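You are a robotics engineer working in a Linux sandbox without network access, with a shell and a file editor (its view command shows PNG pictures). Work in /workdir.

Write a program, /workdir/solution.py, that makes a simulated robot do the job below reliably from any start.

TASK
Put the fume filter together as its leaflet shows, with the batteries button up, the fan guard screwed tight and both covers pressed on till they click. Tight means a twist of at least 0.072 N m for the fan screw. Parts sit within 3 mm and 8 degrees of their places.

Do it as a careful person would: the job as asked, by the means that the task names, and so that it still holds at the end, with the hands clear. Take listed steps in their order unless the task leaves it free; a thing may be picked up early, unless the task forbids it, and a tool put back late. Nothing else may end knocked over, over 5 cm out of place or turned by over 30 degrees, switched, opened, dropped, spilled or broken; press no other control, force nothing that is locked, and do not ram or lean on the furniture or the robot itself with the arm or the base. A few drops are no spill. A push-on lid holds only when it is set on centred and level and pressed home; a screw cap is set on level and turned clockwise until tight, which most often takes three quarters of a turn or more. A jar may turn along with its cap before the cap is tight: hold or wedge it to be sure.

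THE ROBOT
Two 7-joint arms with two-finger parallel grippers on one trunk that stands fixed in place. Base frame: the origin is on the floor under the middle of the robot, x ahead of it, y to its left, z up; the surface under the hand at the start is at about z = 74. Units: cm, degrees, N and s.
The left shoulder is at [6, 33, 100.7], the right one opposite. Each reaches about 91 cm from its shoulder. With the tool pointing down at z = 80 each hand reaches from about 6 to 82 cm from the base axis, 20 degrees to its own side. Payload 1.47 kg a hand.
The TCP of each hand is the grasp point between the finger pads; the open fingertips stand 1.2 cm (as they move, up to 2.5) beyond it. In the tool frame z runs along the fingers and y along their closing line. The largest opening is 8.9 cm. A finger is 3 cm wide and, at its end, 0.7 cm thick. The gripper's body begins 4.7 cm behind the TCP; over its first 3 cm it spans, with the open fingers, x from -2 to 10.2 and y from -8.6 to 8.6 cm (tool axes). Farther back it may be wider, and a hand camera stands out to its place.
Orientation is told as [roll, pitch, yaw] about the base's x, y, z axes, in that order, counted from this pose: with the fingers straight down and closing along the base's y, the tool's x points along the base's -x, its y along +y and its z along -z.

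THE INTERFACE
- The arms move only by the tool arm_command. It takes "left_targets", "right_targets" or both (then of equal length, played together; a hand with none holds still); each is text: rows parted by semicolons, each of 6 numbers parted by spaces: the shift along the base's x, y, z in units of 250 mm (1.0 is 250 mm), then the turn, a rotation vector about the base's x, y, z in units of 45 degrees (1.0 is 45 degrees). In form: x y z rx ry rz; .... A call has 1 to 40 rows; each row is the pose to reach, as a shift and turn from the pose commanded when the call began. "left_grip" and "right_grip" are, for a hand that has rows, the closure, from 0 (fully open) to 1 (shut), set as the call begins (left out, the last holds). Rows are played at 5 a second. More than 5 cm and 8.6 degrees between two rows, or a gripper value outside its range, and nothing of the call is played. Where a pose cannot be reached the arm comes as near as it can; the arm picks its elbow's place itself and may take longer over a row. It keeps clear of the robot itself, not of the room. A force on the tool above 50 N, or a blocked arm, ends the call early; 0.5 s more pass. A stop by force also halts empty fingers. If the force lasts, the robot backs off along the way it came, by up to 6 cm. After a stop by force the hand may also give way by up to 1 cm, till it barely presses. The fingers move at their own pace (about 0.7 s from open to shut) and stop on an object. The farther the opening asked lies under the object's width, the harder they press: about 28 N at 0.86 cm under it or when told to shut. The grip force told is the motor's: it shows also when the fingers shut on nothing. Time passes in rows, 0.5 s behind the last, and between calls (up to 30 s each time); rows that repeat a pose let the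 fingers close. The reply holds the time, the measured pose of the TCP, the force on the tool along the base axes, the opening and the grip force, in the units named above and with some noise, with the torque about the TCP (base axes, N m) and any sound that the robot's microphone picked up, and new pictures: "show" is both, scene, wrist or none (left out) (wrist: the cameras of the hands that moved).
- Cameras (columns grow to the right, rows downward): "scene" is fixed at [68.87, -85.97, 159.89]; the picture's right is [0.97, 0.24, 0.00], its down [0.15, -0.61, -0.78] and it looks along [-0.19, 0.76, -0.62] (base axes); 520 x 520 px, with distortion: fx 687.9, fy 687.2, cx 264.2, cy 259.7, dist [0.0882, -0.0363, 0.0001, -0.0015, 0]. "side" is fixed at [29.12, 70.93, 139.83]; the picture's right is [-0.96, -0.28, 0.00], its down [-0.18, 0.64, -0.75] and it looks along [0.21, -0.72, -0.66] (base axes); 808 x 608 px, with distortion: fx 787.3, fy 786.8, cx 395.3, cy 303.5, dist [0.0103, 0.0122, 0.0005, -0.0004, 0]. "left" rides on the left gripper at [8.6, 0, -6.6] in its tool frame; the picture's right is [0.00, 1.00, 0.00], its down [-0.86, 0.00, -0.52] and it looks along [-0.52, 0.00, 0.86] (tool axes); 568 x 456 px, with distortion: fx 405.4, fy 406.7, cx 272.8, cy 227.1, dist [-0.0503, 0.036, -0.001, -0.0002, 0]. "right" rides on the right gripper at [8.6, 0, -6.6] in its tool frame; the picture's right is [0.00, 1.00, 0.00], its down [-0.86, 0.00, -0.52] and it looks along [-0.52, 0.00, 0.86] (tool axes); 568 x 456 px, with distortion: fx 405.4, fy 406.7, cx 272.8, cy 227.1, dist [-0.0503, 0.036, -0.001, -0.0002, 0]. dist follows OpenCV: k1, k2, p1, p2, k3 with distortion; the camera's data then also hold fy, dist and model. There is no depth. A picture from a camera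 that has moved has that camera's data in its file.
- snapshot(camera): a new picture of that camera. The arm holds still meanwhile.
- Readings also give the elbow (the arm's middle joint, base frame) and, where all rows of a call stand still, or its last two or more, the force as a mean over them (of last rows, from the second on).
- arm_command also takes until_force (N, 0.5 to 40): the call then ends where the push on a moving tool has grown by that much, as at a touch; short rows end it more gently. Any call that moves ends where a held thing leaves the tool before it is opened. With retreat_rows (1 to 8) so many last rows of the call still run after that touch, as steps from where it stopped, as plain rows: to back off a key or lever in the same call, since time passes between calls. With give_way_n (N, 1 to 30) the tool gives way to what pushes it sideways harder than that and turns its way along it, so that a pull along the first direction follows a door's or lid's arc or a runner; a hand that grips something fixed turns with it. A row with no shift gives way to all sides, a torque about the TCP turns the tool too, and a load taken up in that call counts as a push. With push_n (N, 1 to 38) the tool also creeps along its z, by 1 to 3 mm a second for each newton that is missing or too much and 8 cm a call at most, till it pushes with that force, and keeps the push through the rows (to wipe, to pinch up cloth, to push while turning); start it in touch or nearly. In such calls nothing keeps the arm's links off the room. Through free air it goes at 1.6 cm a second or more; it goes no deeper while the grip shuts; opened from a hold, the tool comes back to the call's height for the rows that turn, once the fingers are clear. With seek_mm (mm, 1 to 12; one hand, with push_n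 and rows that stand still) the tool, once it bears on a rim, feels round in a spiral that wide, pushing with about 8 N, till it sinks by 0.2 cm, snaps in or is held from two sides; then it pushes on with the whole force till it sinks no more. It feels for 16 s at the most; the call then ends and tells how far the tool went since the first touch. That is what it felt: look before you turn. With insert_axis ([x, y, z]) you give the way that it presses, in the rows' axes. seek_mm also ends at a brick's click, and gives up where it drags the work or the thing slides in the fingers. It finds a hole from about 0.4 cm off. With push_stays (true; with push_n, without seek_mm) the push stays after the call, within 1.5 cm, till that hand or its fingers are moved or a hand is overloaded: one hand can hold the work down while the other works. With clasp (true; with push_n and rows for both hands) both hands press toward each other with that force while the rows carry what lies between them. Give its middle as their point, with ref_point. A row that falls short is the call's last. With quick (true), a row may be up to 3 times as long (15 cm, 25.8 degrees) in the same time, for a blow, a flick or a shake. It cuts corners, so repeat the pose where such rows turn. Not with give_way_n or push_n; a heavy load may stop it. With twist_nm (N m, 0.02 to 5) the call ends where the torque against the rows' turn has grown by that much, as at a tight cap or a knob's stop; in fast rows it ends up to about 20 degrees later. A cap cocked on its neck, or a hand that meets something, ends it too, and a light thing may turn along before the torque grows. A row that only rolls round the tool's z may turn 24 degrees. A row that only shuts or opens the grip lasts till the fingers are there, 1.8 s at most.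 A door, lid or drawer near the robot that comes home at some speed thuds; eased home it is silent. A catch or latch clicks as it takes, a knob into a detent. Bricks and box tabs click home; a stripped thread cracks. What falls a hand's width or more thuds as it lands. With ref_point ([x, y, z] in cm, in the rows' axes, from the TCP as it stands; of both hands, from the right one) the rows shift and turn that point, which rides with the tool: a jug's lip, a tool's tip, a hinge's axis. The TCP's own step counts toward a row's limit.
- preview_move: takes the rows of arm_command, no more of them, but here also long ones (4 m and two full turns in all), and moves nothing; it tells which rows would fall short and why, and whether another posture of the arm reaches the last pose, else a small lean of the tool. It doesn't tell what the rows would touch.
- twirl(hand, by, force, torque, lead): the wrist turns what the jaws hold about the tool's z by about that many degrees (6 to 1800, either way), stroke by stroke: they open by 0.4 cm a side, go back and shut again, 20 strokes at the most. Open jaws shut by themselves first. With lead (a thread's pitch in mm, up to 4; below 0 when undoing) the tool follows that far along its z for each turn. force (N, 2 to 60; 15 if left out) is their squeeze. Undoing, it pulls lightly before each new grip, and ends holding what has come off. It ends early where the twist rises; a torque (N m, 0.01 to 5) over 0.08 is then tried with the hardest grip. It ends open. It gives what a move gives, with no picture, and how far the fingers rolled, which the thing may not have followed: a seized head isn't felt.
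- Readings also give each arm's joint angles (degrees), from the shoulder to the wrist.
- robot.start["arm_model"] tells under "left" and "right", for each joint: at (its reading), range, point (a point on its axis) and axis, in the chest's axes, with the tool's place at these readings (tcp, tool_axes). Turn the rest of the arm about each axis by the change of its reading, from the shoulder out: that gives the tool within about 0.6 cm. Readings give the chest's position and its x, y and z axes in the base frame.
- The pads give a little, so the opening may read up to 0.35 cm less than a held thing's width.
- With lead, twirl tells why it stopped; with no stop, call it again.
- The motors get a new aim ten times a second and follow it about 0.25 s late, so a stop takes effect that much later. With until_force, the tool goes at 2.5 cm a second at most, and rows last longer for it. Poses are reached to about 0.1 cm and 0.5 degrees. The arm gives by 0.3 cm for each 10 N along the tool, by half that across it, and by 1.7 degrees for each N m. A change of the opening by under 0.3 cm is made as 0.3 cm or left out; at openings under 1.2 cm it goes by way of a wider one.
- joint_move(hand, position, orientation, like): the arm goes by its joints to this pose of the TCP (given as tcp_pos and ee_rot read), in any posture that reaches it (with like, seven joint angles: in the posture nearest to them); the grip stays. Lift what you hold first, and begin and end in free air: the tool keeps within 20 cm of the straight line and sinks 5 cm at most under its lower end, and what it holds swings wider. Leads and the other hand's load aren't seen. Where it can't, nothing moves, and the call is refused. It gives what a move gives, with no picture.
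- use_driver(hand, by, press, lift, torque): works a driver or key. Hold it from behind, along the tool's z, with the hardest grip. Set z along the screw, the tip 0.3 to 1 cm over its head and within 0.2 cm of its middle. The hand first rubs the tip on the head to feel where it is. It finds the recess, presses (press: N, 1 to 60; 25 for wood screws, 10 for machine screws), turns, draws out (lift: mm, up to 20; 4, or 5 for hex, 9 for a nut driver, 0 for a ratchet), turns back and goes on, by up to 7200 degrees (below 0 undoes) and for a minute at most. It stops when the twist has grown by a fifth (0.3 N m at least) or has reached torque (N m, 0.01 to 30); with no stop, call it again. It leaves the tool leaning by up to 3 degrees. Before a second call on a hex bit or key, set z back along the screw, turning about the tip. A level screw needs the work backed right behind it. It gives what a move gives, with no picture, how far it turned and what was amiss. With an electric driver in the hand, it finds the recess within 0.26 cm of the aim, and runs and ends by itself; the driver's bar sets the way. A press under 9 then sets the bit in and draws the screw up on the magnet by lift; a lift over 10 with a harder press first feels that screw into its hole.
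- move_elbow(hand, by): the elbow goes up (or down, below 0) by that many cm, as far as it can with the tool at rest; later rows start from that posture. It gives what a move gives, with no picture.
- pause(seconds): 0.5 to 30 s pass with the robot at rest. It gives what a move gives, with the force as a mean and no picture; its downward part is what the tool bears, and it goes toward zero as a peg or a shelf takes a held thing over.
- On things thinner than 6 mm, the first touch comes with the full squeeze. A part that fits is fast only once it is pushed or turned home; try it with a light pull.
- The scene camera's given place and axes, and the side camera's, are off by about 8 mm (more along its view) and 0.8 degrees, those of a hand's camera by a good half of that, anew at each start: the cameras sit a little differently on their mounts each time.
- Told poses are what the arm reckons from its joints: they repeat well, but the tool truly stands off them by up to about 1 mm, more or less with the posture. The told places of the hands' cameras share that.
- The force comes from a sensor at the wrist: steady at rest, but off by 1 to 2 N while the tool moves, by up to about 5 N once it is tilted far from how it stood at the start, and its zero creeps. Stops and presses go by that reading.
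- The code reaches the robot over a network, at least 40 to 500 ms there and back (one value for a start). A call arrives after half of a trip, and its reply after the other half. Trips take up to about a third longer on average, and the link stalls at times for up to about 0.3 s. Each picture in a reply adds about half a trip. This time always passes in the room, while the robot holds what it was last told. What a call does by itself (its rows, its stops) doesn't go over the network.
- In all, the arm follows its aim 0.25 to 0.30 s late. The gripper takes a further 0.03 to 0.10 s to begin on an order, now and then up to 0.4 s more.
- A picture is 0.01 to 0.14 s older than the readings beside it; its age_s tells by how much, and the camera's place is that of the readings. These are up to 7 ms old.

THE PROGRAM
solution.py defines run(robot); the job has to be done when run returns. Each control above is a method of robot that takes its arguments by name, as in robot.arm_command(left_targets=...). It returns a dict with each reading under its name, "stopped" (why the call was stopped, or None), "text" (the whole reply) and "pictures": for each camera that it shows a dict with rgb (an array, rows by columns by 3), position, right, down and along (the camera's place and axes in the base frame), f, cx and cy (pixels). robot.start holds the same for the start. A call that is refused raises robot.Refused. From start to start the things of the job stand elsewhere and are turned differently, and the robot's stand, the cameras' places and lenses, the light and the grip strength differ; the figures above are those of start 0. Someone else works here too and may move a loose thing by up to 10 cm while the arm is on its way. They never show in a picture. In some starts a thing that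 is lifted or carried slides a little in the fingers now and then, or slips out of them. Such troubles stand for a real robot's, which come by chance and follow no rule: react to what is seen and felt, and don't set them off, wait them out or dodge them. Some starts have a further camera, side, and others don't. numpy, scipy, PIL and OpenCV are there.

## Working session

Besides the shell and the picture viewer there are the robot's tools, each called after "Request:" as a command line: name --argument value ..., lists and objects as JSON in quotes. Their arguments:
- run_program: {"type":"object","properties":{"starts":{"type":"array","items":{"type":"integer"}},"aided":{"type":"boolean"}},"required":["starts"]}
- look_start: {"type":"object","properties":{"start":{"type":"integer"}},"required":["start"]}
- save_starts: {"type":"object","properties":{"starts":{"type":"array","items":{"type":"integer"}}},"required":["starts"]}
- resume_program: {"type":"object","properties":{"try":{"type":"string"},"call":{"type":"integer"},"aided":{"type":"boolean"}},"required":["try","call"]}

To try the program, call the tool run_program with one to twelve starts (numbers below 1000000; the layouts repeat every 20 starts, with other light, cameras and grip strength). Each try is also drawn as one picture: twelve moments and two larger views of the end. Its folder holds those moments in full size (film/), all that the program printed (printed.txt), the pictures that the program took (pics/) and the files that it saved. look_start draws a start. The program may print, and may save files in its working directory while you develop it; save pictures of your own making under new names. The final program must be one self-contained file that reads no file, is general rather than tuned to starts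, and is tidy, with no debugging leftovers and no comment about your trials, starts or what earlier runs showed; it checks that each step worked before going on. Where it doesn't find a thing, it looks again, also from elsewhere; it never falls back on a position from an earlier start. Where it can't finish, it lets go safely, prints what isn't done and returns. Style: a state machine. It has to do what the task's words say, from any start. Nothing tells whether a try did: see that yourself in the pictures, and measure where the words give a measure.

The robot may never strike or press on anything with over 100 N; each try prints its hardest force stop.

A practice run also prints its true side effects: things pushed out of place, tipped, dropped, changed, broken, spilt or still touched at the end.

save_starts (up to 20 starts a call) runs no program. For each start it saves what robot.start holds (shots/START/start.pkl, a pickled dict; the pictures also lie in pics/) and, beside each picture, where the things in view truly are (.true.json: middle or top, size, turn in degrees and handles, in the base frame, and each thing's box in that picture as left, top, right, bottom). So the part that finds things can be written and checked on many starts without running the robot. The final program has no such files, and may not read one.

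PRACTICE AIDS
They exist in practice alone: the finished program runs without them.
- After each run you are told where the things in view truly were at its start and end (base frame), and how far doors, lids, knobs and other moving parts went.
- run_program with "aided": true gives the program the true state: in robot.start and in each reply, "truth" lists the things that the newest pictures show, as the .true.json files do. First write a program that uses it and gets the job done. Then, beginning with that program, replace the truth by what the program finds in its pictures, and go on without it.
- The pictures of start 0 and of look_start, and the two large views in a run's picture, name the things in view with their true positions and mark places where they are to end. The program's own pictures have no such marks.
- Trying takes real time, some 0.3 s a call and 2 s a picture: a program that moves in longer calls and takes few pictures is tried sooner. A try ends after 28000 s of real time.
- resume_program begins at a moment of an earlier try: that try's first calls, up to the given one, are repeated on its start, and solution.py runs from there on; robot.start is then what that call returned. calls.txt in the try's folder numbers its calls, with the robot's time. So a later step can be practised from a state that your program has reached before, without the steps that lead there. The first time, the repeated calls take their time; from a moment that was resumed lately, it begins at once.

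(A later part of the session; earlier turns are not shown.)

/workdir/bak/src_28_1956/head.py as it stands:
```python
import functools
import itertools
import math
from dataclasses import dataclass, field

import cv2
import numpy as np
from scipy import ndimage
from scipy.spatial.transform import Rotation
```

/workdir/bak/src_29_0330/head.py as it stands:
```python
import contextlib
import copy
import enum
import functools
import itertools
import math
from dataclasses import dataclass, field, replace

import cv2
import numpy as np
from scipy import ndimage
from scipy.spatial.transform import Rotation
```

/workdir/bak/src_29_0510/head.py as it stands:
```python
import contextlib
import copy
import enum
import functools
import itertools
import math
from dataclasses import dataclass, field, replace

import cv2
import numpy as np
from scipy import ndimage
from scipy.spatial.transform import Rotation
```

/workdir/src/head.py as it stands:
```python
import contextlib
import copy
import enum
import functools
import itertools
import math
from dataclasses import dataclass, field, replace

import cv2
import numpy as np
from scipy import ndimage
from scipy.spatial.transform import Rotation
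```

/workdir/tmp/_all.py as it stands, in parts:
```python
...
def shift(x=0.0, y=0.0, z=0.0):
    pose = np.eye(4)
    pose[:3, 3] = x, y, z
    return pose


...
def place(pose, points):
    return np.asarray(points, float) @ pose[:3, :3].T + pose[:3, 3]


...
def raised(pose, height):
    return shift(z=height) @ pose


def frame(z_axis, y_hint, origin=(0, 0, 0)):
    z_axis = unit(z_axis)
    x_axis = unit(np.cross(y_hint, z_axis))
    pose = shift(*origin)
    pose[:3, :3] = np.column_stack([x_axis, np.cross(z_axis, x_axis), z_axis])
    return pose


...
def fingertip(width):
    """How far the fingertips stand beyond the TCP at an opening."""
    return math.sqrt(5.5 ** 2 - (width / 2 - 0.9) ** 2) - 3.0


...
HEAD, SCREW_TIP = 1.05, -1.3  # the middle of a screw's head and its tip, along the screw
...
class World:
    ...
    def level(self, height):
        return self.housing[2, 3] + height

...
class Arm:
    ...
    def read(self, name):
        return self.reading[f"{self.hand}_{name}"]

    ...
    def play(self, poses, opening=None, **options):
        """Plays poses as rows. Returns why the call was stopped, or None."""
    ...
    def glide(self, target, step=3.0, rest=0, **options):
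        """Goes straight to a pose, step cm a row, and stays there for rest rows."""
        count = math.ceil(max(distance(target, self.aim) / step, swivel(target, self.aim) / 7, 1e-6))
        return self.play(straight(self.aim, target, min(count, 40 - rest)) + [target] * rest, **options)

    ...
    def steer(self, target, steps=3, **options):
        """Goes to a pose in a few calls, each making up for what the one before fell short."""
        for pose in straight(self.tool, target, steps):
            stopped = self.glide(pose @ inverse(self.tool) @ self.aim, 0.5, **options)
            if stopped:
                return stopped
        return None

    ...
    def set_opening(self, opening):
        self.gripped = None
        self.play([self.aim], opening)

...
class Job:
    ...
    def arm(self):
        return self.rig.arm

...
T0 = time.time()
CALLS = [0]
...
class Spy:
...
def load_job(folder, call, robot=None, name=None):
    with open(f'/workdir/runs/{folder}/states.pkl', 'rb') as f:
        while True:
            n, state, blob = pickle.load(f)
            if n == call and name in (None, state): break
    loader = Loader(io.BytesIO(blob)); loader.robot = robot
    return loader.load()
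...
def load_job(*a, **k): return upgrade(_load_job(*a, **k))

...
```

```bash
cd /workdir/tmp; cat build.py dev.py lg t1.py xr.py x_drop.py; cd ..; tmp/lg 035_start29 660 690
```

```text
"""build.py final | dev [run call] [extra.py]"""
import glob,sys
src=''.join(open(f).read() for f in ['/workdir/src/head.py']+sorted(glob.glob('/workdir/src/[a-z]_*.py')))
args=sys.argv[2:]
if sys.argv[1]=='final':
    src=''.join(l for l in src.splitlines(True) if '#DEV' not in l)
else:
    src+=open('/workdir/tmp/dev.py').read()
    for f in [a for a in args if a.endswith('.py')]: src+=open(f).read()
    args=[a for a in args if not a.endswith('.py')]
    if args: src+=f'RESUME = ({args[0]!r}, {args[1]})\n'
open('/workdir/solution.py','w').write(src.rstrip()+'\n')
compile(src,'solution.py','exec'); print(len(src.splitlines()),'lines')


import pickle, os, time, io
np.set_printoptions(precision=2, suppress=True, linewidth=200)
LOG = None
T0 = time.time()
CALLS = [0]
def note(*words):
    global LOG
    if LOG is None: LOG = open('log.txt', 'a')
    print(*words, file=LOG, flush=True)
def six(pose):
    return np.r_[pose[:3, 3], rotation_vector(pose)].round(2)
class Spy:
    def __init__(self, robot): self.robot, self.start, self.Refused = robot, robot.start, robot.Refused
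    def __getattr__(self, control):
        def call(**arguments):
            try: r = getattr(self.robot, control)(**arguments)
            except self.Refused as e:
                CALLS[0] += 1; note(f'  #{CALLS[0]} REFUSED {control}', str(e)[:200]); raise
            CALLS[0] += 1
            if control == 'snapshot':
                if r.get('truth'):
                    with open('truth.pkl', 'ab') as f: pickle.dump((CALLS[0], r['truth']), f)
                note(f'  #{CALLS[0]} look {arguments["camera"]}'); return r
            hand = arguments.get('hand') or ('left' if 'left_targets' in arguments else 'right')
            opts = {k.replace(hand + '_', ''): (round(float(v), 3) if isinstance(v, float) else v) for k, v in arguments.items() if not k.endswith('targets') and k not in ('position', 'orientation', 'like', 'hand')}
            rows = arguments.get(hand + '_targets', '').count(';') + 1
            extra = {k: v for k, v in r.items() if not k.startswith(('left_', 'right_', 'chest', 'stopped', 'right ', 'left ')) and k not in ('time', 'text', 'pictures', 'truth') and v}
            g = lambda n: r[hand + '_' + n]
            note(f"  #{CALLS[0]} t={r['time']:.1f} {hand[0]} {control[:9]} n={rows} {opts} p={g('tcp_pos')} r={g('ee_rot')} f={g('force')} w={g('grip_width')} j={np.round(g('joint angles')).astype(int).tolist()}", (r['stopped'] or '').split(';')[0][10:], extra or '')
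            return r
        return call
_look = Arm.look
def look(self):
    view = _look(self); view.name = CALLS[0]; return view
Arm.look = look
SHOWN = []
def show(view, edges, pose, label):
    m = find_marks(view, edges, pose, 2, view.fingers())
    with open('shown.pkl', 'ab') as f:
        pickle.dump((view.name, label, view.project(place(pose, m.points)).astype(np.float32), view.project(pose[:3, 3]), view.width, pose), f)
class Saver(pickle.Pickler):
    def persistent_id(self, o):
        if isinstance(o, Spy): return 'robot'
        if isinstance(o, Kind): return 'K' + o.name
        if isinstance(o, State): return 'S' + o.name
        if isinstance(o, type) and o.__name__ in globals() and o.__module__ == Job.__module__: return 'C' + o.__name__
class Loader(pickle.Unpickler):
    robot = None
    def persistent_load(self, p):
        if p == 'robot': return self.robot
        return {'K': lambda n: [k for k in KINDS if k.name == n][0], 'S': lambda n: State[n], 'C': lambda n: globals()[n]}[p[0]](p[1:])
def checkpoint(job):
    note(f'== {job.state.name} @{CALLS[0]} {job.step.kind.name if job.step else ""} setbacks={job.setbacks} cpu={time.process_time():.0f} wall={time.time()-T0:.0f}')
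    for arm in job.rig.arms.values(): arm.reading = {k: v for k, v in arm.reading.items() if k not in ('pictures', 'truth')}
    with open('states.pkl', 'ab') as f:
        b = io.BytesIO(); Saver(b).dump(job); pickle.dump((CALLS[0], job.state.name, b.getvalue()), f)
def load_job(folder, call, robot=None, name=None):
    with open(f'/workdir/runs/{folder}/states.pkl', 'rb') as f:
        while True:
            n, state, blob = pickle.load(f)
            if n == call and name in (None, state): break
    loader = Loader(io.BytesIO(blob)); loader.robot = robot
    return loader.load()
RESUME = None
def run(robot):
    robot = Spy(robot)
    if RESUME:
        job = load_job(*RESUME[:2], robot); CALLS[0] = RESUME[1]
        job.rig.arm.reading = robot.start
    else:
        job = Job(robot)
    try: job.run()
    except Exception:
        import traceback; note(traceback.format_exc()); raise
    note('END', f'cpu={time.process_time():.0f}')
MOST_SETBACKS = 7
Job.redone, Job.survey_due, World.obstacles, World.in_doubt, Rig.slid, Step.presses = 0, 3, Boxes(), False, False, 0
def upgrade(job):
    for old, new in zip(job.steps, leaflet_steps()): old.slack, old.entry = new.slack, new.entry
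    return job
_load_job = load_job
def load_job(*a, **k): return upgrade(_load_job(*a, **k))
#!/usr/bin/env python3
"""lg RUN a b [j] : compact calls and notes between calls a and b"""
import sys,re
run,a,b=sys.argv[1],int(sys.argv[2]),int(sys.argv[3]); n=0
for l in open(f'/workdir/runs/{run}/log.txt'):
    m=re.match(r'  #(\d+)',l)
    if m: n=int(m.group(1))
    if not a<=n<=b: continue
    if m and 'n' in sys.argv[4:]: continue
    l=re.sub(r"\{'stops so far[^}]*\}",'',l.rstrip())
    if 'j' not in sys.argv[4:]: l=re.sub(r' j=\[[^]]*\]','',l)
    for x,y in (('the force on the tool changed by as much as was asked','TOUCH'),('arm_comma ',''),("'until_force'",'uf'),(' (left hand)',''),(' (right hand)',''),(', ',' '),('np.float64',''),('array','')): l=l.replace(x,y)
    print(re.sub(r' t=\S+| \{\}','',re.sub(r' +',' ',l))[:190])
from rp import *
def truths(name):
    T={}
    with open(f'/workdir/runs/{name}/truth.pkl','rb') as f:
        while True:
            try: n,t=pickle.load(f); T[n]=t
            except EOFError: return T
if __name__=='__main__':
    T=truths(sys.argv[1])
    for n in map(int,sys.argv[2].split(',')):
        for t in T[n]:
            if any(k in t['name'] for k in sys.argv[3].split(',')): print(n,t['name'],{k:v for k,v in t.items() if k in('centre','yaw','tilt','axis')})
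import sys
body=sys.argv[1]
open('/workdir/solution.py','w').write('''
import time
def run(robot):
    def go(rows="0 0 0 0 0 0", grip=None, **o):
        if grip is not None: o["left_grip"]=1-grip/8.89
        r=robot.arm_command(left_targets=rows, **o)
        print(r["left_tcp_pos"], r["left_grip_width"], r["left_force"], (r["stopped"] or "")[:70], r.get("heard") or "")
    def z(d): return "0 0 %f 0 0 0" % (d/25)
'''+''.join('    '+l+'\n' for l in body.split(';;'))+'''    go(z(2)+";"+z(4))
    print([(t["name"][4:], t["centre"], t.get("yaw"), t.get("tilt")) for t in robot.snapshot(camera="left")["truth"] if "fan " in t["name"]])
''')
def run(robot):
    robot = Spy(robot); job = load_job('035_start29', 630, robot); CALLS[0] = 684
    rig = job.rig; arm = rig.arm; arm.reading = robot.start; arm.commanded = arm.told; arm.gripped = None
    head = place(rig.held, HEAD * Z) - (0.08, 0, 0)
    def truth(): return [(t["centre"], t["yaw"], t["tilt"]) for t in robot.snapshot(camera="left")["truth"] if "fan " in t["name"] and t["centre"][0] > 45 and t["name"] != "fan guard"]
    robot.pause(seconds=1.0); arm.set_opening(1.8); arm.glide(raised(arm.aim, 3))
    tool = frame(-Z, arm.tool[:3, 1] * (1, 1, 0), (head[0], head[1], job.world.level(1.92) + fingertip(0.9)))
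    arm.glide(raised(tool, 3)); arm.steer(raised(tool, 1), 2); arm.feel(tool, 2, 0.2)
    print(truth()); rng = np.random.default_rng(0)
    for k in range(40):
        arm.set_opening(0); w = arm.width; h = rng.uniform(0.3, 0.6)
        s = arm.glide(shift(*rng.uniform(-0.06, 0.06, 2), h) @ arm.aim, 0.1, until_force=8)
        if k < 2 or s: print(k, w, round(h, 2), (s or "")[-50:], arm.read("force"), truth())
        if s: break
        arm.set_opening(1.8)
        if arm.reading["stopped"]: print("LIMIT", k, h); break
        arm.steer(tool, 1)
    print(k, truth())
 #660 l n=1 p=[56.2 1.95 84.01] r=[-0.2 -27.9 -179.8] f=[0.2 0.8 0.0] w=0.87 
 #661 l n=1 p=[56.29 2.15 83.92] r=[-0.4 -28.4 -179.7] f=[0.5 1.1 -0.2] w=0.87 
peck [ 0.06 0.19 0.94 0.29 0.36 -0.15]
 #662 l n=9 {uf: 2} p=[56.26 2.15 83.8] r=[-0.4 -28.4 -179.7] f=[0.5 1.0 0.4] w=0.87 row 7: TOUCH 
 #663 l n=7 {uf: 2} p=[56.23 2.17 83.8] r=[-0.2 -28.4 -179.6] f=[0.1 0.9 0.5] w=0.87 row 4: TOUCH 
lowered [0. 0.2 0.82 0.11 0.36 0.05]
 #664 look left
 #665 l n=1 p=[56.26 2.17 84.1] r=[-0.1 -28.3 -179.6] f=[0.4 1.1 0.0] w=0.87 
 #666 l n=1 p=[56.11 1.97 84.02] r=[-0.1 -28.3 -179.7] f=[0.2 0.8 -0.3] w=0.87 
 #667 l n=1 p=[56.01 2.03 83.9] r=[0.1 -27.8 -179.7] f=[0.3 1.1 -0.4] w=0.87 
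peck [-0.19 0.04 0.9 -0.15 -0.24 0.09]
 #668 l n=8 {uf: 2} p=[55.98 2.02 83.79] r=[0.1 -27.9 -179.7] f=[0.3 0.8 0.3] w=0.87 row 6: TOUCH 
 #669 l n=6 {uf: 2} p=[55.98 2.02 83.79] r=[0.1 -27.9 -179.7] f=[0.5 1.0 0.6] w=0.87 row 4: TOUCH 
lowered [-0.23 0.03 0.79 -0.15 -0.14 0.09]
 #670 look left
 #671 l n=1 p=[55.96 2.06 84.1] r=[0.1 -27.8 -179.7] f=[0.4 1.1 -0.1] w=0.87 
 #672 l n=1 p=[56.25 1.99 84.09] r=[0.1 -27.8 -179.8] f=[0.2 0.8 0.1] w=0.87 
 #673 l n=1 p=[56.46 2.02 83.89] r=[-0.1 -28.3 -179.7] f=[0.2 0.5 -0.2] w=0.87 
peck [ 0.23 0.04 0.91 0.03 0.26 -0.01]
 #674 l n=8 {uf: 2} p=[56.49 2.04 83.8] r=[-0.1 -28.3 -179.7] f=[0.2 0.9 0.4] w=0.87 row 6: TOUCH 
 #675 l n=7 {uf: 2} p=[56.44 1.96 83.79] r=[-0.1 -28.3 -179.7] f=[0.4 1.0 0.7] w=0.87 row 4: TOUCH 
lowered [ 0.21 -0.02 0.81 0.03 0.26 -0.01]
 #676 look left
 #677 l n=1 p=[56.47 1.97 84.12] r=[-0.1 -28.3 -179.7] f=[0.5 0.6 -0.4] w=0.87 
 #678 l n=1 p=[56.44 1.88 83.98] r=[-0.1 -28.3 -179.7] f=[0.4 1.1 -0.1] w=0.87 
 #679 l n=1 p=[56.33 1.96 83.97] r=[0.1 -27.8 -179.7] f=[0.2 1.0 -0.1] w=0.87 
peck [ 0.13 -0.03 0.97 -0.15 -0.24 0.09]
 #680 l n=9 {uf: 2} p=[56.34 1.94 83.43] r=[0.0 -27.8 -179.7] f=[0.2 0.5 0.0] w=0.87 
 #681 l n=2 {uf: 2} p=[56.29 1.94 82.99] r=[0.0 -27.9 -179.7] f=[0.4 1.1 0.1] w=0.87 
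lowered [ 0.08 -0.04 -0.01 -0.06 -0.14 0.04]
 #682 l n=1 {uf: 2} p=[56.41 1.9 83.1] r=[0.0 -27.8 -179.7] f=[-0.2 1.3 -0.1] w=0.87 
 #683 l n=15 {uf: 1.5} p=[56.41 1.91 82.46] r=[0.0 -27.8 -179.7] f=[0.4 0.9 0.6] w=0.87 row 12: TOUCH 
 #684 l n=4 {uf: 1.5} p=[56.41 1.9 82.45] r=[0.0 -27.8 -179.7] f=[0.4 0.9 0.8] w=0.87 row 4: TOUCH 
lowered [ 0.21 -0.08 0.2 -0.06 -0.24 0.04]
 #685 l n=1 {'grip': 0.798} p=[57.22 0.53 83.26] r=[3.1 -26.1 179.6] f=[0.2 -0.5 0.1] w=3.61 row 1: the force on the tool passed its limit at 58 N (the readings are from after the stop) 
 #686 l n=3 p=[57.16 0.68 88.02] r=[2.9 -26.3 179.8] f=[0.2 0.9 -0.3] w=3.61 
== CHECK @686 screw setbacks=3.5 cpu=187 wall=1794
 #687 look left
housing [ 0.02 -0.09 0. -0. 0. 0.06] 0.17 633
guard [ 0.41 -0.37 0.02 0.02 -0.03 -0.25] 0.16 309
TROUBLE the part is not seen in its seat
== RECOVER @687 screw setbacks=4.5 cpu=188 wall=1795
 #688 l n=1 {'grip': 0.0} p=[57.16 0.68 88.03] r=[2.9 -26.3 179.8] f=[0.2 0.9 -0.3] w=8.88 
== LOCATE @688 screw setbacks=4.5 cpu=188 wall=1797
 #689 l joint_mov n=1 p=[52.66 1.93 90.57] r=[-0.1 0.0 0.0] f=[0.2 0.8 0.6] w=8.88 
 #690 look left
```

```bash
cd /workdir; tmp/lg 032_start30 295 316; cat tmp/t2.py; cd tmp; timeout 100 python3 t2.py 2>&1 | tail -60
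```

```text
 #295 look right
sight [-0.06 0. -0. 0. 0. 2.75] 0.88
 #296 r n=1 p=[42.34 -7.44 77.96] r=[0.0 56.0 177.3] f=[0.8 -1.1 1.1] w=2.69
 #297 r n=1 p=[42.26 -7.43 77.87] r=[0.0 56.0 178.8] f=[0.8 -1.0 0.7] w=2.69
 #298 r n=4 {uf: 2} p=[42.25 -7.43 77.54] r=[-0.1 56.0 178.8] f=[0.9 -1.1 0.9] w=2.69 row 4: TOUCH
 #299 r n=2 {uf: 2} p=[42.25 -7.43 77.54] r=[-0.1 56.0 178.8] f=[0.7 -1.0 1.1] w=2.69 row 2: TOUCH
at take [-0.05 -0.03 -0.02 0.14 -0. -0.04]
 #300 r n=1 {'grip': 1.0} p=[42.25 -7.43 77.54] r=[0.0 56.0 178.8] f=[1.0 -1.0 0.7] w=0.89
 #301 r n=2 p=[42.28 -7.47 80.53] r=[0.0 55.9 178.8] f=[0.9 -1.5 0.9] w=0.89
== FIT @301 screw setbacks=0.5 cpu=45 wall=566
 #302 r n=28 p=[61.35 -13.16 87.55] r=[-0.3 -28.0 179.6] f=[0.1 -0.7 0.1] w=0.89
 #303 look right
 #304 r n=3 {uf: 5} p=[61.33 -13.16 85.07] r=[-0.2 -28.0 179.5] f=[0.1 -1.1 0.3] w=0.89
 #305 look right
hold screw [ 0.03 0. 0.06 -0. 0. 0. ] 0.86 0.86 100
housing [ 0.01 -0.04 0. 0. -0. -0.86] 0.64 476
guard [ 0.04 -0.03 -0. 0. 0.02 0.75] 0.88 132
 #306 r n=1 p=[61.27 -13.25 84.74] r=[-0.1 -28.0 179.0] f=[0.0 -1.0 0.5] w=0.89
 #307 r n=1 p=[61.15 -13.13 84.61] r=[-0.2 -28.0 179.0] f=[-0.2 -1.0 0.2] w=0.89
 #308 r n=1 p=[61.18 -13.3 84.29] r=[-0.2 -27.9 178.4] f=[0.3 -0.7 0.0] w=0.89
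aimed [ 0.06 -0.04 0.94 0.11 -0.08 -0.17]
 #309 r n=9 {uf: 2} p=[61.15 -13.3 83.76] r=[-0.2 -28.0 178.5] f=[0.0 -0.9 0.1] w=0.89
 #310 r n=2 {uf: 2} p=[61.17 -13.26 83.44] r=[-0.2 -28.0 178.5] f=[0.2 -0.6 -0.1] w=0.89
lowered [ 0.05 0. 0.09 0.12 0.02 -0.07]
 #311 r n=12 {uf: 1.5} p=[61.12 -13.27 82.8] r=[-0.2 -28.0 178.5] f=[0.5 -0.9 0.1] w=0.89
lowered [-0. -0.01 0.05 0.12 0.02 -0.07]
 #312 r n=1 {'grip': 0.798} p=[61.23 -13.33 82.94] r=[-0.3 -27.8 178.5] f=[0.2 -0.4 0.0] w=1.75 row 1: the force on the tool passed its limit at 50 N (the readings are from after the stop) 
 #313 r n=3 p=[61.22 -13.31 87.8] r=[-0.3 -27.9 178.6] f=[-0.3 -0.8 -0.3] w=1.15 
== CHECK @313 screw setbacks=0.5 cpu=45 wall=610
 #314 look right
housing [-0.03 -0.23 0. -0. 0. 1.14] 0.42 682
guard [ 0.73 0.34 -0.02 -0.05 0.03 -0.78] 0.17 331
TROUBLE the part is not seen in its seat
== RECOVER @314 screw setbacks=1.5 cpu=46 wall=612
 #315 r n=1 {'grip': 0.0} p=[61.23 -13.31 87.84] r=[-0.3 -27.9 178.6] f=[0.1 -0.6 0.0] w=8.88 
== LOCATE @315 screw setbacks=1.5 cpu=46 wall=613
 #316 r joint_mov n=1 p=[57.85 -13.22 90.71] r=[-0.1 0.1 0.0] f=[0.5 -0.5 0.4] w=8.88 
import re,glob
for f in sorted(glob.glob('/workdir/runs/0[23][0-9]_*/log.txt')):
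    L=open(f).read().splitlines(); st=''
    for i,l in enumerate(L):
        if l.startswith('== '): st=l
        if 'passed its limit' in l and l.startswith('  #'): print('LIMIT',f[14:25],st[:34],l[2:70],re.search(r'w=\S+',l).group(0),re.search(r'at \d+ N',l).group(0))
        if st.startswith('== FIT') and ' screw ' in st and "'grip': 0.79" in l:
            low=[x for x in L[max(0,i-40):i] if x.startswith('lowered')][-2:]
            nxt=[x for x in L[i:i+12] if x.startswith(('hole','TROUBLE'))][:1]
            print(f[14:25],l.split()[0],re.search(r'r=\[[^]]*\]',l).group(0),re.search(r'w=\S+',l).group(0),[re.sub(' +',' ',x[9:27]) for x in low],nxt)
022_start9/ #344 r=[0.4, -19.6, 179.7] w=1.76 ['.79', '0.26'] ['TROUBLE the part is not in its seat']
022_start9/ #404 r=[3.9, -17.4, -0.9] w=1.76 ['.81', '0.29'] []
023_start24 #247 r=[-0.2, -27.4, 60.1] w=1.76 [' 0.03 0.08 -0.01 ', '-0.05 -0. -0.14 '] ['hole 1.12']
023_start24 #302 r=[0.3, -27.5, 0.0] w=1.76 ['-0.03 -0.02 -0.04 '] ['hole 1.25']
024_start21 #362 r=[-0.3, -27.9, 119.8] w=1.77 [' 0.04 -0.04 0.07 '] ['hole 0.97']
024_start21 #503 r=[0.1, -28.4, 0.4] w=1.8 [' 0.2 0.03 0.82 ', '-0.13 0. -0.04 '] ['hole 1.16']
024_start25 #344 r=[0.2, -28.1, 120.0] w=1.8 [' 0.01 -0.07 0.06 '] ['hole 1.18']
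024_start25 #414 r=[0.0, -27.8, -0.1] w=1.8 [' 0.13 0.07 0.8 ', '-0.17 -0. 0.12 '] ['hole 1.61']
024_start34 #390 r=[-0.3, -27.5, -15.0] w=1.82 [' 0.17 -0.04 0.83 ', '-0.06 0.02 0.07 '] ['hole 1.07']
024_start36 #369 r=[-0.2, -33.5, -180.0] w=1.8 [' 0.02 -0.04 0.05 '] ['hole 0.28']
024_start36 #473 r=[-0.2, -28.3, -0.3] w=1.8 ['-0.03 -0.07 0.16 '] ['hole 0.7']
024_start53 #341 r=[-0.6, -28.1, -149.9] w=1.81 [' 0.03 -0. 0.09 '] ['hole 0.76']
024_start53 #386 r=[0.6, -38.7, -1.0] w=1.81 ['0.04 0.02 0.84 0.0', '-0.15 -0.02 0.03 '] ['hole 0.97']
031_start23 #290 r=[0.3, -27.3, 164.6] w=1.76 [' 0.09 -0.03 0.11 ', ' 0.07 -0.07 0.02 '] ['hole 1.43']
031_start23 #364 r=[0.0, -28.2, -0.4] w=1.76 ['-0.18 -0.04 0.12 ', '-0.16 -0.07 0.06 '] ['hole 1.33']
031_start27 #281 r=[0.4, -28.0, 178.3] w=1.76 [' 0.07 -0.03 0.05 ', ' 0.02 -0.06 0.01 '] ['hole 1.41']
031_start27 #342 r=[0.1, -28.2, 0.2] w=1.79 ['-0.1 0.08 0.04 ', '-0.07 0.1 -0.07 '] ['hole 1.45']
032_start29 #352 r=[0.6, -28.5, 179.7] w=1.79 ['-0.03 -0.14 0.15 ', ' 0.02 -0.17 0.1 '] ['hole 0.8']
032_start29 #411 r=[-0.3, -28.0, 0.4] w=1.79 [' 0.06 0.01 0.15 ', ' 0.08 -0.03 0.04 '] ['hole 1.51']
LIMIT 032_start30 == FIT @301 screw setbacks=0.5 cpu #312 t=490.9 r arm_comma n=1 {'grip': 0.798} p=[61.23, -13.33, 82.94 w=1.75 at 50 N
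032_start30 #312 r=[-0.3, -27.8, 178.5] w=1.75 [' 0.05 0. 0.09 ', '-0. -0.01 0.05 '] ['TROUBLE the part is not seen in its seat']
032_start31 #314 r=[0.3, -28.4, 59.7] w=1.76 ['-0. 0.01 0.09 ', ' 0.04 0.01 0.46 '] ['hole 1.31']
032_start31 #386 r=[0.2, -33.1, 1.4] w=1.79 ['-0.11 -0.01 0.09 ', '-0.14 -0.01 0.05 '] ['hole 1.1']
032_start32 #310 r=[0.2, -28.2, 179.6] w=1.8 [' 0.08 -0. 0.13 ', ' 0.07 -0.03 -0.01 '] ['hole 1.18']
032_start32 #369 r=[0.3, -27.4, -0.1] w=1.8 [' 0.02 0. 0.02 ', ' 0.02 -0. 0.08 '] ['hole 1.25']
032_start37 #472 r=[-0.1, -28.0, -179.8] w=1.8 [' 0.14 0.06 0.15 ', ' 0.13 0.09 0.01 '] ['hole 1.42']
032_start37 #543 r=[-0.6, -28.2, 0.3] w=1.8 ['-0.18 0.03 0.12 ', '-0.14 -0.02 0.01 '] ['hole 1.29']
LIMIT 035_start29 == FIT @366 fan guard setbacks=0 c #377 t=757.8 r arm_comma n=1 {'push_n': 8, 'seek_mm': 2.5} p=[51.25, w=5.57 at 50 N
035_start29 #456 r=[0.0, -27.8, 179.3] w=1.79 [' 0.18 -0.01 0.1 ', ' 0.3 0.09 -0.04 '] ['hole 0.28']
LIMIT 035_start29 == FIT @630 screw setbacks=3.5 cpu #685 t=1244.8 l arm_comma n=1 {'grip': 0.798} p=[57.22, 0.53, 83.26] w=3.61 at 58 N
035_start29 #685 r=[3.1, -26.1, 179.6] w=3.61 [' 0.08 -0.04 -0.01 ', ' 0.21 -0.08 0.2 '] ['TROUBLE the part is not seen in its seat']
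035_start32 #299 r=[-0.4, -28.3, 179.5] w=1.8 [' 0.01 0.04 0.01 ', ' 0.13 -0.04 0.07 '] ['hole 1.36']
035_start32 #358 r=[0.2, -27.7, 0.1] w=1.8 ['0.06 0.06 0.03 0.2', '0.03 0.05 0.06 0.2'] ['hole 1.32']
035_start37 #357 r=[0.1, -28.1, 179.6] w=1.8 [' 0.05 0.03 0.09 ', ' 0.09 0.01 -0.05 '] ['hole 1.49']
035_start37 #511 r=[-0.3, -33.0, -0.2] w=1.8 [' 0.11 -0.04 0.06 ', ' 0.07 -0.03 0.37 '] ['hole 1.05']
035_start38 #349 r=[-0.5, -28.1, 120.9] w=1.8 ['-0. 0. 0.15 ', '-0. -0.06 0.63 '] ['hole 1.27']
035_start38 #434 r=[0.0, -33.2, 0.8] w=1.75 ['-0.05 -0.07 0.05 ', ' 0.02 -0.03 0.14 '] ['hole 1.42']
```

```bash
cd /workdir; tmp/lg 035_start29 300 660 n | cut -c1-150
```

```text
gauge 0.06 [-0.04 -0. 0.07 0.02 -0.46 0.06] 0.6
aimed [0.01 0.01 0.63 0.54 0.09 0.1 ]
lowered [0.01 0.05 0.28 0.04 0.49 0.11]
sought [-0.15 -0.05 0.29 0.04 -0.01 0.21]
lowered [-0.17 -0.04 0.3 0.04 -0.11 0.31]
hold fan [ 0.02 -0. -0.04 -0.01 0.6 -0.12] 0.69 0.8 352
housing [ 0.13 0.07 -0. 0. -0. -0.32] 0.74 166
gauge 0.06 [-0.05 0. 0.06 0.03 -0.37 0.09] 0.52
aimed [ 0.04 -0.03 0.62 0.02 0.12 0.16]
lowered [-0.03 -0.01 0.41 -0.18 -0.08 -0.34]
sought [-0.09 0.19 0.25 -0.28 0.02 2.06]
lowered [-0.02 0.19 0.24 -0.28 -0.08 1.96]
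hold fan [ 0.11 0.01 -0.16 -0.02 1.65 0.22] 0.59 0.79 352 SLID
housing [-0.1 -0. -0. -0. 0. 0.53] 0.72 162
gauge 0.12 [-0.08 -0.02 0.13 0.04 -0.81 -0.05] 0.59
aimed [ 0.03 -0.01 0.61 -0.01 -0.14 0.06]
lowered [-0. -0.01 0.44 0.09 0.26 0.05]
sought [ 0.28 0.19 0. -0.11 -0.75 -0.24] : it sank and bears again or is held from two sides; the commanded pose is now the measured one
lowered [ 0.28 0.19 0. -0.11 -0.75 -0.24]
== CHECK @356 fan setbacks=0 cpu=139 wall=945
housing [-0.03 -0.03 -0. 0. -0. -0.33] 0.81 346
seated? [-0.06 -0.01 -0.05 0.51 0.02 0.16] 0.72
== PLAN @357 fan guard setbacks=0 cpu=139 wall=946
plan fan guard right FIT tilt 0 w 5.6 7.4 cost 1.3 [ 32.24 2.48 -3.17 -0.05 0.03 102.28] [ 5.5 0. 1.28 -0. -0. 180. ]
== TAKE @357 fan guard setbacks=0 cpu=139 wall=946
sight [ 0.02 -0.05 -0.03 0.01 0. 0.01] 0.93
sight [ 0.03 -0.01 -0.01 -0.01 0. 0.07] 0.87
at take [-0. 0.01 0.02 0.09 -0.11 -0.36]
== FIT @366 fan guard setbacks=0 cpu=140 wall=961
hold fan guard [-0.11 -0. 0.04 -0.06 -0.08 0.02] 0.77 0.77 632
housing [ 0.01 -0.04 -0. 0. -0. -0.29] 0.57 225
aimed [-0. 0.02 0.81 -0.16 0.08 -0.01]
lowered [ 0.04 0.01 0.44 -0.17 -0.42 -0.51]
sought [ 0. -0.02 -0.1 -0.56 -0.03 0.69] the hardest at 50 N
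stopped in row 1: the force on the tool passed its limit at 50 N (the readings are from after the stop); the commanded pose is now the measured one
lowered [ 0.01 -0.06 -0.27 -0.46 -0.03 0.59]
== CHECK @380 fan guard setbacks=0 cpu=143 wall=1022
housing [ 0.04 -0.01 -0. -0. 0. 0.37] 0.61 482
seated? [-0.05 0.11 -0.04 0.26 0.21 0.36] 0.74
== PLAN @381 screw setbacks=0 cpu=144 wall=1023
plan screw left SET_DOWN tilt 84 w 0.9 1.8 cost 3.4 [ 15.4 -5.05 -3.24 -112.61 14.88 124.99] [ -0. -12. -3.24 0. 84. 0. ]
== TAKE @381 screw setbacks=0 cpu=147 wall=1026
sight [ 0.02 0.04 -0. 0. 0. -0.75] 0.88
sight [ 0.03 0.01 -0. -0. -0. -0.75] 1.0
at take [ 0.03 -0.03 -0.23 0.01 0.04 0.13]
== SET_DOWN @395 screw setbacks=0 cpu=148 wall=1058
hold screw [-0.14 0.05 0.25 0.15 -0.01 -0.01] 0.38 0.72 120 SLID
lowered [ 0.02 0.08 0.35 -0.02 0.13 0.11]
inspect screw (([ -0.11 -11.91 -3.24 -2.39 83.95 2.57]) (0.8))
== PLAN @415 screw setbacks=0.5 cpu=150 wall=1109
plan screw left FIT tilt 28 w 0.9 2.7 cost 1.25 [ -0.11 -11.91 -3.24 -2.39 83.95 2.57] [ 5.5 2.7 2.3 0. 0. -90. ]
== TAKE @415 screw setbacks=0.5 cpu=150 wall=1109
sight [ 0. 0.13 0. 0. -0. -6.75] 1.07
sight [-0.07 -0.06 -0. -0. 0. 3. ] 1.11
at take [-0.08 0.02 0.04 -0.13 -0.04 0.12]
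== FIT @426 screw setbacks=0.5 cpu=151 wall=1135
hold screw [-0.13 -0.02 0.2 -0.05 -0. 0. ] 0.47 0.75 106 SLID
housing [-0.01 -0.03 0. 0. -0. -0.34] 0.8 401
guard [ 0. -0.05 -0. 0.08 0.01 0.06] 0.94 92
gauge 0.46 [-0.66 -0.03 0.86 0.01 0. -0. ] 0.6
aimed [ 0.04 0.05 0.95 -0.01 -0.18 0.15]
lowered [ 0.05 0.03 0.72 -0.01 -0.08 -0.35]
peck [-0.07 -0.06 0.94 -0.1 -0.18 0.19]
lowered [-0.13 -0.02 0.73 0.17 0.32 0.15]
peck [ 0.16 0. 0.94 -0.01 -0.18 0.15]
lowered [ 0.18 -0.01 0.1 -0.01 -0.18 0.15]
lowered [ 0.3 0.09 -0.04 -0.01 -0.18 -0.35]
== CHECK @457 screw setbacks=0.5 cpu=152 wall=1223
housing [-0.05 -0.1 0. 0. -0. -0.59] 0.76 646
guard [ 0. 0.03 0.02 -0.14 -0.04 0.91] 0.99 289
hole 0.28
TROUBLE the part is not seen in its seat
== RECOVER @458 screw setbacks=1.5 cpu=152 wall=1224
== LOCATE @459 screw setbacks=1.5 cpu=152 wall=1226
housing [ 0.03 0.16 0. -0. 0. 0.72] 0.7 3054
guard [-0.01 0.06 -0.02 0.03 0. 0.14] 0.96 337
guard [-0.08 -0.01 0.01 -0.04 -0.06 0.18] 0.97 351
guard [ 0.06 -0.01 -0.01 -0.02 0.03 0.16] 0.91 346
guard [-0.02 -0.02 -0.02 -0.02 -0.02 0.11] 0.99 334
hole 0.36
inspect screw (([ 19.69 15.54 -3.22 17.09 21.05 -76.75]) (0.9))
inspect screw (([ 5.72 5.35 -3.24 -62.75 66.19 69.59]) (1.02))
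inspect screw (([ 5.66 5.33 -3.24 -61. 67.22 67.65]) (0.9))
== PLAN @502 screw setbacks=1.5 cpu=163 wall=1307
plan screw right SET_DOWN tilt 84 w 0.9 2.7 cost 2.02 [ 5.66 5.33 -3.24 -61. 67.22 67.65] [ -0. -12. -3.24 21.95 81.93 -24.38]
== TAKE @502 screw setbacks=1.5 cpu=166 wall=1310
sight [ 0.03 0.14 0. 0. 0. -4.25] 0.24
sight [-0.64 -0.65 0. 0. 0. 0. ] 0.0
at take [-0.03 -0.01 0.03 -0.01 0.1 -0.14]
== SET_DOWN @513 screw setbacks=1.5 cpu=166 wall=1341
hold screw [-0. 0.01 -0.01 0.04 0. -0. ] 0.61 0.77 114
lowered [-0.04 0.01 0.03 0.1 -0.13 -0.09]
inspect screw (([ 8.17 -17.16 -3.24 21.25 82.01 -23.67]) (0.75))
inspect screw (([ 8.28 -17.17 -3.24 18.7 82.45 -20.84]) (0.79))
== PLAN @547 screw setbacks=2.0 cpu=171 wall=1424
plan screw right SET_DOWN tilt 84 w 0.9 2.7 cost 1.53 [ 8.28 -17.17 -3.24 18.7 82.45 -20.84] [ -0. -12. -3.24 21.95 81.93 -24.38]
== TAKE @547 screw setbacks=2.0 cpu=174 wall=1427
sight [-0.02 0.08 0. 0. 0. 2. ] 0.51
sight [ 0.01 -0.02 0. 0. 0. -4.75] 0.99
at take [ 0.04 -0.05 -0.01 -0.01 0.1 0.31]
== SET_DOWN @558 screw setbacks=2.0 cpu=175 wall=1454
hold screw [ 0. 0.02 -0.03 0.02 0. -0. ] 0.52 0.64 120
lowered [ 0.07 -0.01 0.87 -0.44 0.13 0.34]
TROUBLE something is in the way
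== RECOVER @565 screw setbacks=3.0 cpu=175 wall=1475
== SET_DOWN @566 screw setbacks=3.0 cpu=177 wall=1480
hold screw [-0. 0.01 0.02 0.03 0. -0. ] 0.55 0.66 120
lowered [-0.06 -0.02 0.01 0.14 -0.26 -0.1 ]
inspect screw (([ 8.96 -18.13 -3.24 65.23 64.52 -72.47]) (0.98))
== PLAN @589 screw setbacks=3.5 cpu=179 wall=1533
== SURVEY @589 screw setbacks=3.5 cpu=179 wall=1533
housing [ 0.02 -0.01 0. -0. 0. 0.18] 0.82 3866
found screw [ -0.11 -12.04 -3.24 21.38 81.99 -23.82] 0.86
inspect screw (([ -0.11 -12.05 -3.24 22.47 81.78 -25.03]) (0.82))
== PLAN @618 screw setbacks=3.5 cpu=185 wall=1589
plan screw left FIT tilt 28 w 0.9 2.7 cost 1.08 [ 8.96 -18.13 -3.24 65.23 64.53 -72.47] [ 5.5 2.7 2.3 0. 0. -90. ]
== TAKE @618 screw setbacks=3.5 cpu=186 wall=1590
sight [ 0.05 0.1 0. -0. 0. -1.25] 1.01
sight [ 0.05 -0.01 0. 0. 0. 1. ] 0.99
at take [-0.08 0. -0. -0.24 -0.1 -0.27]
== FIT @630 screw setbacks=3.5 cpu=186 wall=1615
hold screw [ 0. 0. 0.01 -0.01 -0. 0. ] 0.64 0.73 100
housing [-0.01 -0.04 -0. 0. -0. -0.1 ] 0.7 400
guard [-0.04 -0.17 -0.01 0.05 -0.02 0.08] 0.94 90
aimed [ 0.01 -0.05 0.88 0.29 0.06 0.35]
lowered [ 0.06 -0.06 0.77 0.12 -0.14 0.35]
peck [-0.19 -0.01 0.88 -0.32 0.06 0.38]
lowered [-0.19 0.03 0.81 -0.32 0.06 0.38]
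peck [ 0.17 -0.01 0.96 0.12 -0.14 -0.15]
lowered [ 0.15 -0.04 0.82 -0.32 0.06 0.38]
peck [-0.05 -0.14 0.91 0.12 -0.14 -0.15]
lowered [-0.08 -0.13 0.8 0.12 -0.04 -0.15]
```

```bash
cd /workdir; cat > tmp/x_drop.py <<'EOF'
def run(robot):
    robot = Spy(robot); job = load_job('035_start29', 630, robot); CALLS[0] = 684
    rig = job.rig; arm = rig.arm; arm.reading = robot.start; arm.commanded = arm.told; arm.gripped = None
    head = place(rig.held, HEAD * Z) - (0.1, 0, 0)
    def truth(): return [(t["name"], t["centre"], t["yaw"], t["tilt"]) for t in robot.snapshot(camera="left")["truth"] if "fan" in t["name"] and t["centre"][0] > 45]
    robot.pause(seconds=1.0); arm.set_opening(1.8); arm.glide(raised(arm.aim, 3))
    tool = frame(-Z, arm.tool[:3, 1] * (1, 1, 0), (head[0], head[1], job.world.level(2.05) + fingertip(0.9)))
    arm.glide(raised(tool, 3)); arm.steer(raised(tool, 1), 2); arm.steer(tool, 2)
    base = arm.aim
    print(truth(), arm.read("force")); rng = np.random.default_rng(SEED)
    for k in range(CYCLES):
        arm.set_opening(0); w = arm.width; h = rng.uniform(*HEIGHTS); f0 = arm.read("force")
        if not 0.8 < w < 1.0: print("GONE", k, w); break
        s = arm.glide(shift(*rng.uniform(-OFF, OFF, 2), h) @ base, 0.5, until_force=8)
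        if k < 2 or s or k % 20 == 0: print(k, w, round(h, 2), (s or "")[-50:], f0, arm.read("force"), arm.read("tcp_pos"))
        if s: break
        arm.set_opening(1.8)
        if arm.reading["stopped"]: print("LIMIT", k, h); break
        arm.glide(base, 0.5)
    arm.set_opening(1.8); arm.glide(raised(base, 3))
    print(k, truth())
SEED, CYCLES, HEIGHTS, OFF = 0, 80, (0.3, 0.6), 0.06
EOF
python3 tmp/build.py dev tmp/x_drop.py
```

```text
2619 lines
```

Request:
resume_program --try "035_start29" --call 684 --aided true

```text
start 29: the program ran to its end; ended at 1286 s after 39 calls; force stops 1, the hardest at 50 N; side effects: none; picture: runs/040_start29/film.png
truly, at the start (base frame, cm): green battery middle [41.9, 9.8, 77.5], turned -111.0 degrees; green battery middle [61.6, 27.0, 77.5], turned 136.0 degrees; yellow dust filter middle [45.5, 34.0, 77.5], turned -90.0 degrees; carbon cartridge middle [43.9, 27.1, 77.5], turned 38.0 degrees; carbon cartridge middle [33.8, 28.6, 77.5], turned 153.0 degrees; filter fan middle [32.2, -7.2, 75.6], turned 0.0 degrees; fan guard middle [54.0, -24.7, 75.3], turned -168.0 degrees; fan screw middle [46.5, -7.9, 75.2], turned -39.0 degrees; fan screw middle [34.3, -0.6, 75.2], turned 130.0 degrees; green battery cover middle [32.3, 36.2, 76.1], turned 55.0 degrees; blue cartridge cover middle [31.2, 12.7, 76.1], turned 150.0 degrees; stubby screwdriver middle [42.0, -18.7, 79.7], turned 95.0 degrees; fume filter housing middle [51.5, 7.5, 76.9], turned -90.0 degrees; fume filter parts board middle [46.0, 7.5, 75.9], turned -90.0 degrees; folded teal t-shirt middle [47.6, 59.1, 76.9], turned -89.0 degrees; folded teal t-shirt middle [49.3, 59.6, 74.9], turned -91.0 degrees
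truly, at the end (base frame, cm): green battery middle [52.8, 15.0, 77.9], turned -103.0 degrees; green battery middle [50.4, 15.0, 77.9], turned -139.0 degrees; yellow dust filter middle [51.5, 12.0, 77.9], turned -90.0 degrees; carbon cartridge middle [51.6, 10.1, 77.9], turned 90.0 degrees; carbon cartridge middle [51.6, 8.0, 77.9], turned 91.0 degrees; filter fan middle [51.6, 2.1, 79.4], turned -89.0 degrees; fan guard middle [51.5, 1.6, 80.7], turned -87.0 degrees; fan screw middle [39.2, 7.9, 75.2], turned -41.0 degrees; green battery cover middle [32.2, 36.4, 76.1], turned 55.0 degrees; blue cartridge cover middle [31.1, 12.9, 76.1], turned 150.0 degrees; fume filter housing middle [51.6, 7.6, 76.9], turned -90.0 degrees; fume filter parts board middle [46.0, 7.6, 75.9], turned -90.0 degrees; fume filter leaflet middle [76.4, 2.4, 87.3], turned -89.0 degrees; stubby screwdriver middle [42.2, -18.5, 79.7], turned 108.0 degrees
[('filter fan', [51.5, 2.0, 79.2], -90.0, 0), ('fan guard', [51.5, 1.9, 79.8], -90.0, 0), ('fan screw', [54.1, 2.0, 79.7], 92.0, 0)] [-0.3, 0.5, 0.6]
0 0.92 0.49  [0.4, 3.2, 0.9] [0.5, 2.6, 1.3] [54.21, 1.81, 83.42]
1 0.92 0.3  [0.0, 3.2, 1.1] [0.0, 0.7, 1.1] [54.28, 1.83, 83.24]
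LIMIT 6 0.3899135671612154
6 [('filter fan', [51.6, 2.1, 79.4], -89.0, 3), ('fan guard', [51.5, 1.6, 80.7], -87.0, 8), ('fan screw', [54.3, 2.2, 79.7], 109.0, 0)]
```

```bash
cd /workdir; ls runs | tail -3
```

```text
038_start29
039_start29
040_start29
```

```bash
cd /workdir; cat > tmp/x_drop.py <<'EOF'
def run(robot):
    robot = Spy(robot); job = load_job('035_start29', 630, robot); CALLS[0] = 684
    rig = job.rig; arm = rig.arm; arm.reading = robot.start; arm.commanded = arm.told; arm.gripped = None
    head = place(rig.held, HEAD * Z) - (0.1, 0, 0)
    def truth(): return [(t["name"], t["centre"], t["yaw"], t["tilt"]) for t in robot.snapshot(camera="left")["truth"] if "fan" in t["name"] and t["centre"][0] > 45]
    robot.pause(seconds=1.0); arm.set_opening(1.8); arm.glide(raised(arm.aim, 3))
    tool = frame(-Z, arm.tool[:3, 1] * (1, 1, 0), (head[0], head[1], job.world.level(2.05) + fingertip(0.9)))
    arm.glide(raised(tool, 3)); arm.steer(raised(tool, 1), 2); arm.steer(tool, 2)
    base = arm.aim; rng = np.random.default_rng(SEED)
    def phase(cycles, lift, heights, off, bias=(0, 0)):
        for k in range(cycles):
            arm.set_opening(0); w = arm.width; h = rng.uniform(*heights); f0 = arm.read("force")
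            if not 0.8 < w < 1.0: print("GONE", k, w); return True
            pose = shift(*(bias + rng.uniform(-off, off, 2)), h) @ base
            s = arm.play([raised(base, lift)] * 2 * (lift > 0) + [pose] * 2)
            if s or k % 20 == 0: print(k, w, round(h, 2), (s or "")[-50:], f0, arm.read("force"), arm.read("tcp_pos"), round(time.time() - T0))
            if s: return True
            arm.set_opening(1.8)
            if arm.reading["stopped"]: print("LIMIT", k, h); return True
            if h > 0.05: arm.glide(base, 1.2)
        print("clean", cycles, lift, heights, off)
    any(phase(*p) for p in PHASES)
    arm.set_opening(1.8); arm.glide(raised(base, 3))
    print(truth())
SEED, PHASES = 1, [(60, 0.5, (-0.02, 0.0), 0.03), (60, 0, (0.08, 0.15), 0.06), (60, 0, (0.9, 1.1), 0.06)]
EOF
python3 tmp/build.py dev tmp/x_drop.py
```

```text
2622 lines
```

Request:
resume_program --try "035_start29" --call 684 --aided true

```text
start 29: the program ran to its end; ended at 2004 s after 671 calls; force stops 0; side effects: none; picture: runs/041_start29/film.png
truly, at the start (base frame, cm): green battery middle [41.9, 9.8, 77.5], turned -111.0 degrees; green battery middle [61.6, 27.0, 77.5], turned 136.0 degrees; yellow dust filter middle [45.5, 34.0, 77.5], turned -90.0 degrees; carbon cartridge middle [43.9, 27.1, 77.5], turned 38.0 degrees; carbon cartridge middle [33.8, 28.6, 77.5], turned 153.0 degrees; filter fan middle [32.2, -7.2, 75.6], turned 0.0 degrees; fan guard middle [54.0, -24.7, 75.3], turned -168.0 degrees; fan screw middle [46.5, -7.9, 75.2], turned -39.0 degrees; fan screw middle [34.3, -0.6, 75.2], turned 130.0 degrees; green battery cover middle [32.3, 36.2, 76.1], turned 55.0 degrees; blue cartridge cover middle [31.2, 12.7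, 76.1], turned 150.0 degrees; stubby screwdriver middle [42.0, -18.7, 79.7], turned 95.0 degrees; fume filter housing middle [51.5, 7.5, 76.9], turned -90.0 degrees; fume filter parts board middle [46.0, 7.5, 75.9], turned -90.0 degrees; folded teal t-shirt middle [47.6, 59.1, 76.9], turned -89.0 degrees; folded teal t-shirt middle [49.3, 59.6, 74.9], turned -91.0 degrees
truly, at the end (base frame, cm): green battery middle [52.7, 14.4, 78.0], turned -102.0 degrees; green battery middle [50.3, 14.4, 78.0], turned -124.0 degrees; yellow dust filter middle [51.4, 11.4, 78.1], turned -91.0 degrees; carbon cartridge middle [51.4, 9.5, 78.2], turned 89.0 degrees; carbon cartridge middle [51.4, 7.3, 78.3], turned 89.0 degrees; filter fan middle [51.4, 1.6, 79.8], turned -91.0 degrees; fan guard middle [51.5, 1.7, 80.5], turned -91.0 degrees; fan screw middle [39.4, 7.6, 75.2], turned -54.0 degrees; fan screw middle [54.1, 1.5, 80.3], turned 79.0 degrees; green battery cover middle [32.3, 36.2, 76.1], turned 55.0 degrees; blue cartridge cover middle [31.2, 12.7, 76.1], turned 150.0 degrees; fume filter housing middle [51.4, 6.9, 77.3], turned -91.0 degrees; fume filter parts board middle [46.0, 7.4, 75.9], turned -90.0 degrees; fume filter leaflet middle [76.4, 2.4, 87.3], turned -89.0 degrees; stubby screwdriver middle [42.0, -18.7, 79.7], turned 95.0 degrees
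0 0.92 -0.01  [0.3, 3.0, 1.2] [0.3, 2.6, -0.3] [54.36, 1.87, 82.81] 55
20 0.87 -0.01  [-0.5, 0.6, 0.7] [-0.1, -0.6, -0.7] [54.33, 1.87, 82.85] 319
40 0.87 -0.01  [-0.7, 0.7, 0.8] [0.1, -0.4, -0.3] [54.36, 1.84, 82.84] 571
clean 60 0.5 (-0.02, 0.0) 0.03
0 0.87 0.13  [0.3, 0.8, 1.0] [0.2, 0.5, -1.2] [54.33, 1.84, 82.86] 797
20 0.87 0.09  [0.2, 1.1, 0.8] [-0.2, 1.3, 0.3] [54.26, 1.88, 82.93] 985
40 0.87 0.1  [0.0, 0.9, 0.8] [-0.3, 1.2, -0.6] [54.3, 1.92, 82.94] 1244
clean 60 0 (0.08, 0.15) 0.06
0 0.87 1.07  [0.3, 0.8, 0.5] [0.1, 0.9, -2.4] [54.22, 1.91, 83.83] 1510
20 0.87 1.04  [0.0, -1.8, 6.8] [0.2, 1.1, -2.6] [54.26, 1.89, 83.71] 1965
40 0.87 1.08  [-0.7, -1.0, 7.4] [0.5, 0.8, -2.2] [54.27, 1.85, 83.78] 2417
clean 60 0 (0.9, 1.1) 0.06
[('filter fan', [51.4, 1.6, 79.8], -91.0, 2), ('fan guard', [51.5, 1.7, 80.5], -91.0, 2), ('fan screw', [54.1, 1.5, 80.3], 79.0, 2)]
```

```bash
cd /workdir; ls runs | tail -3
```

```text
039_start29
040_start29
041_start29
```

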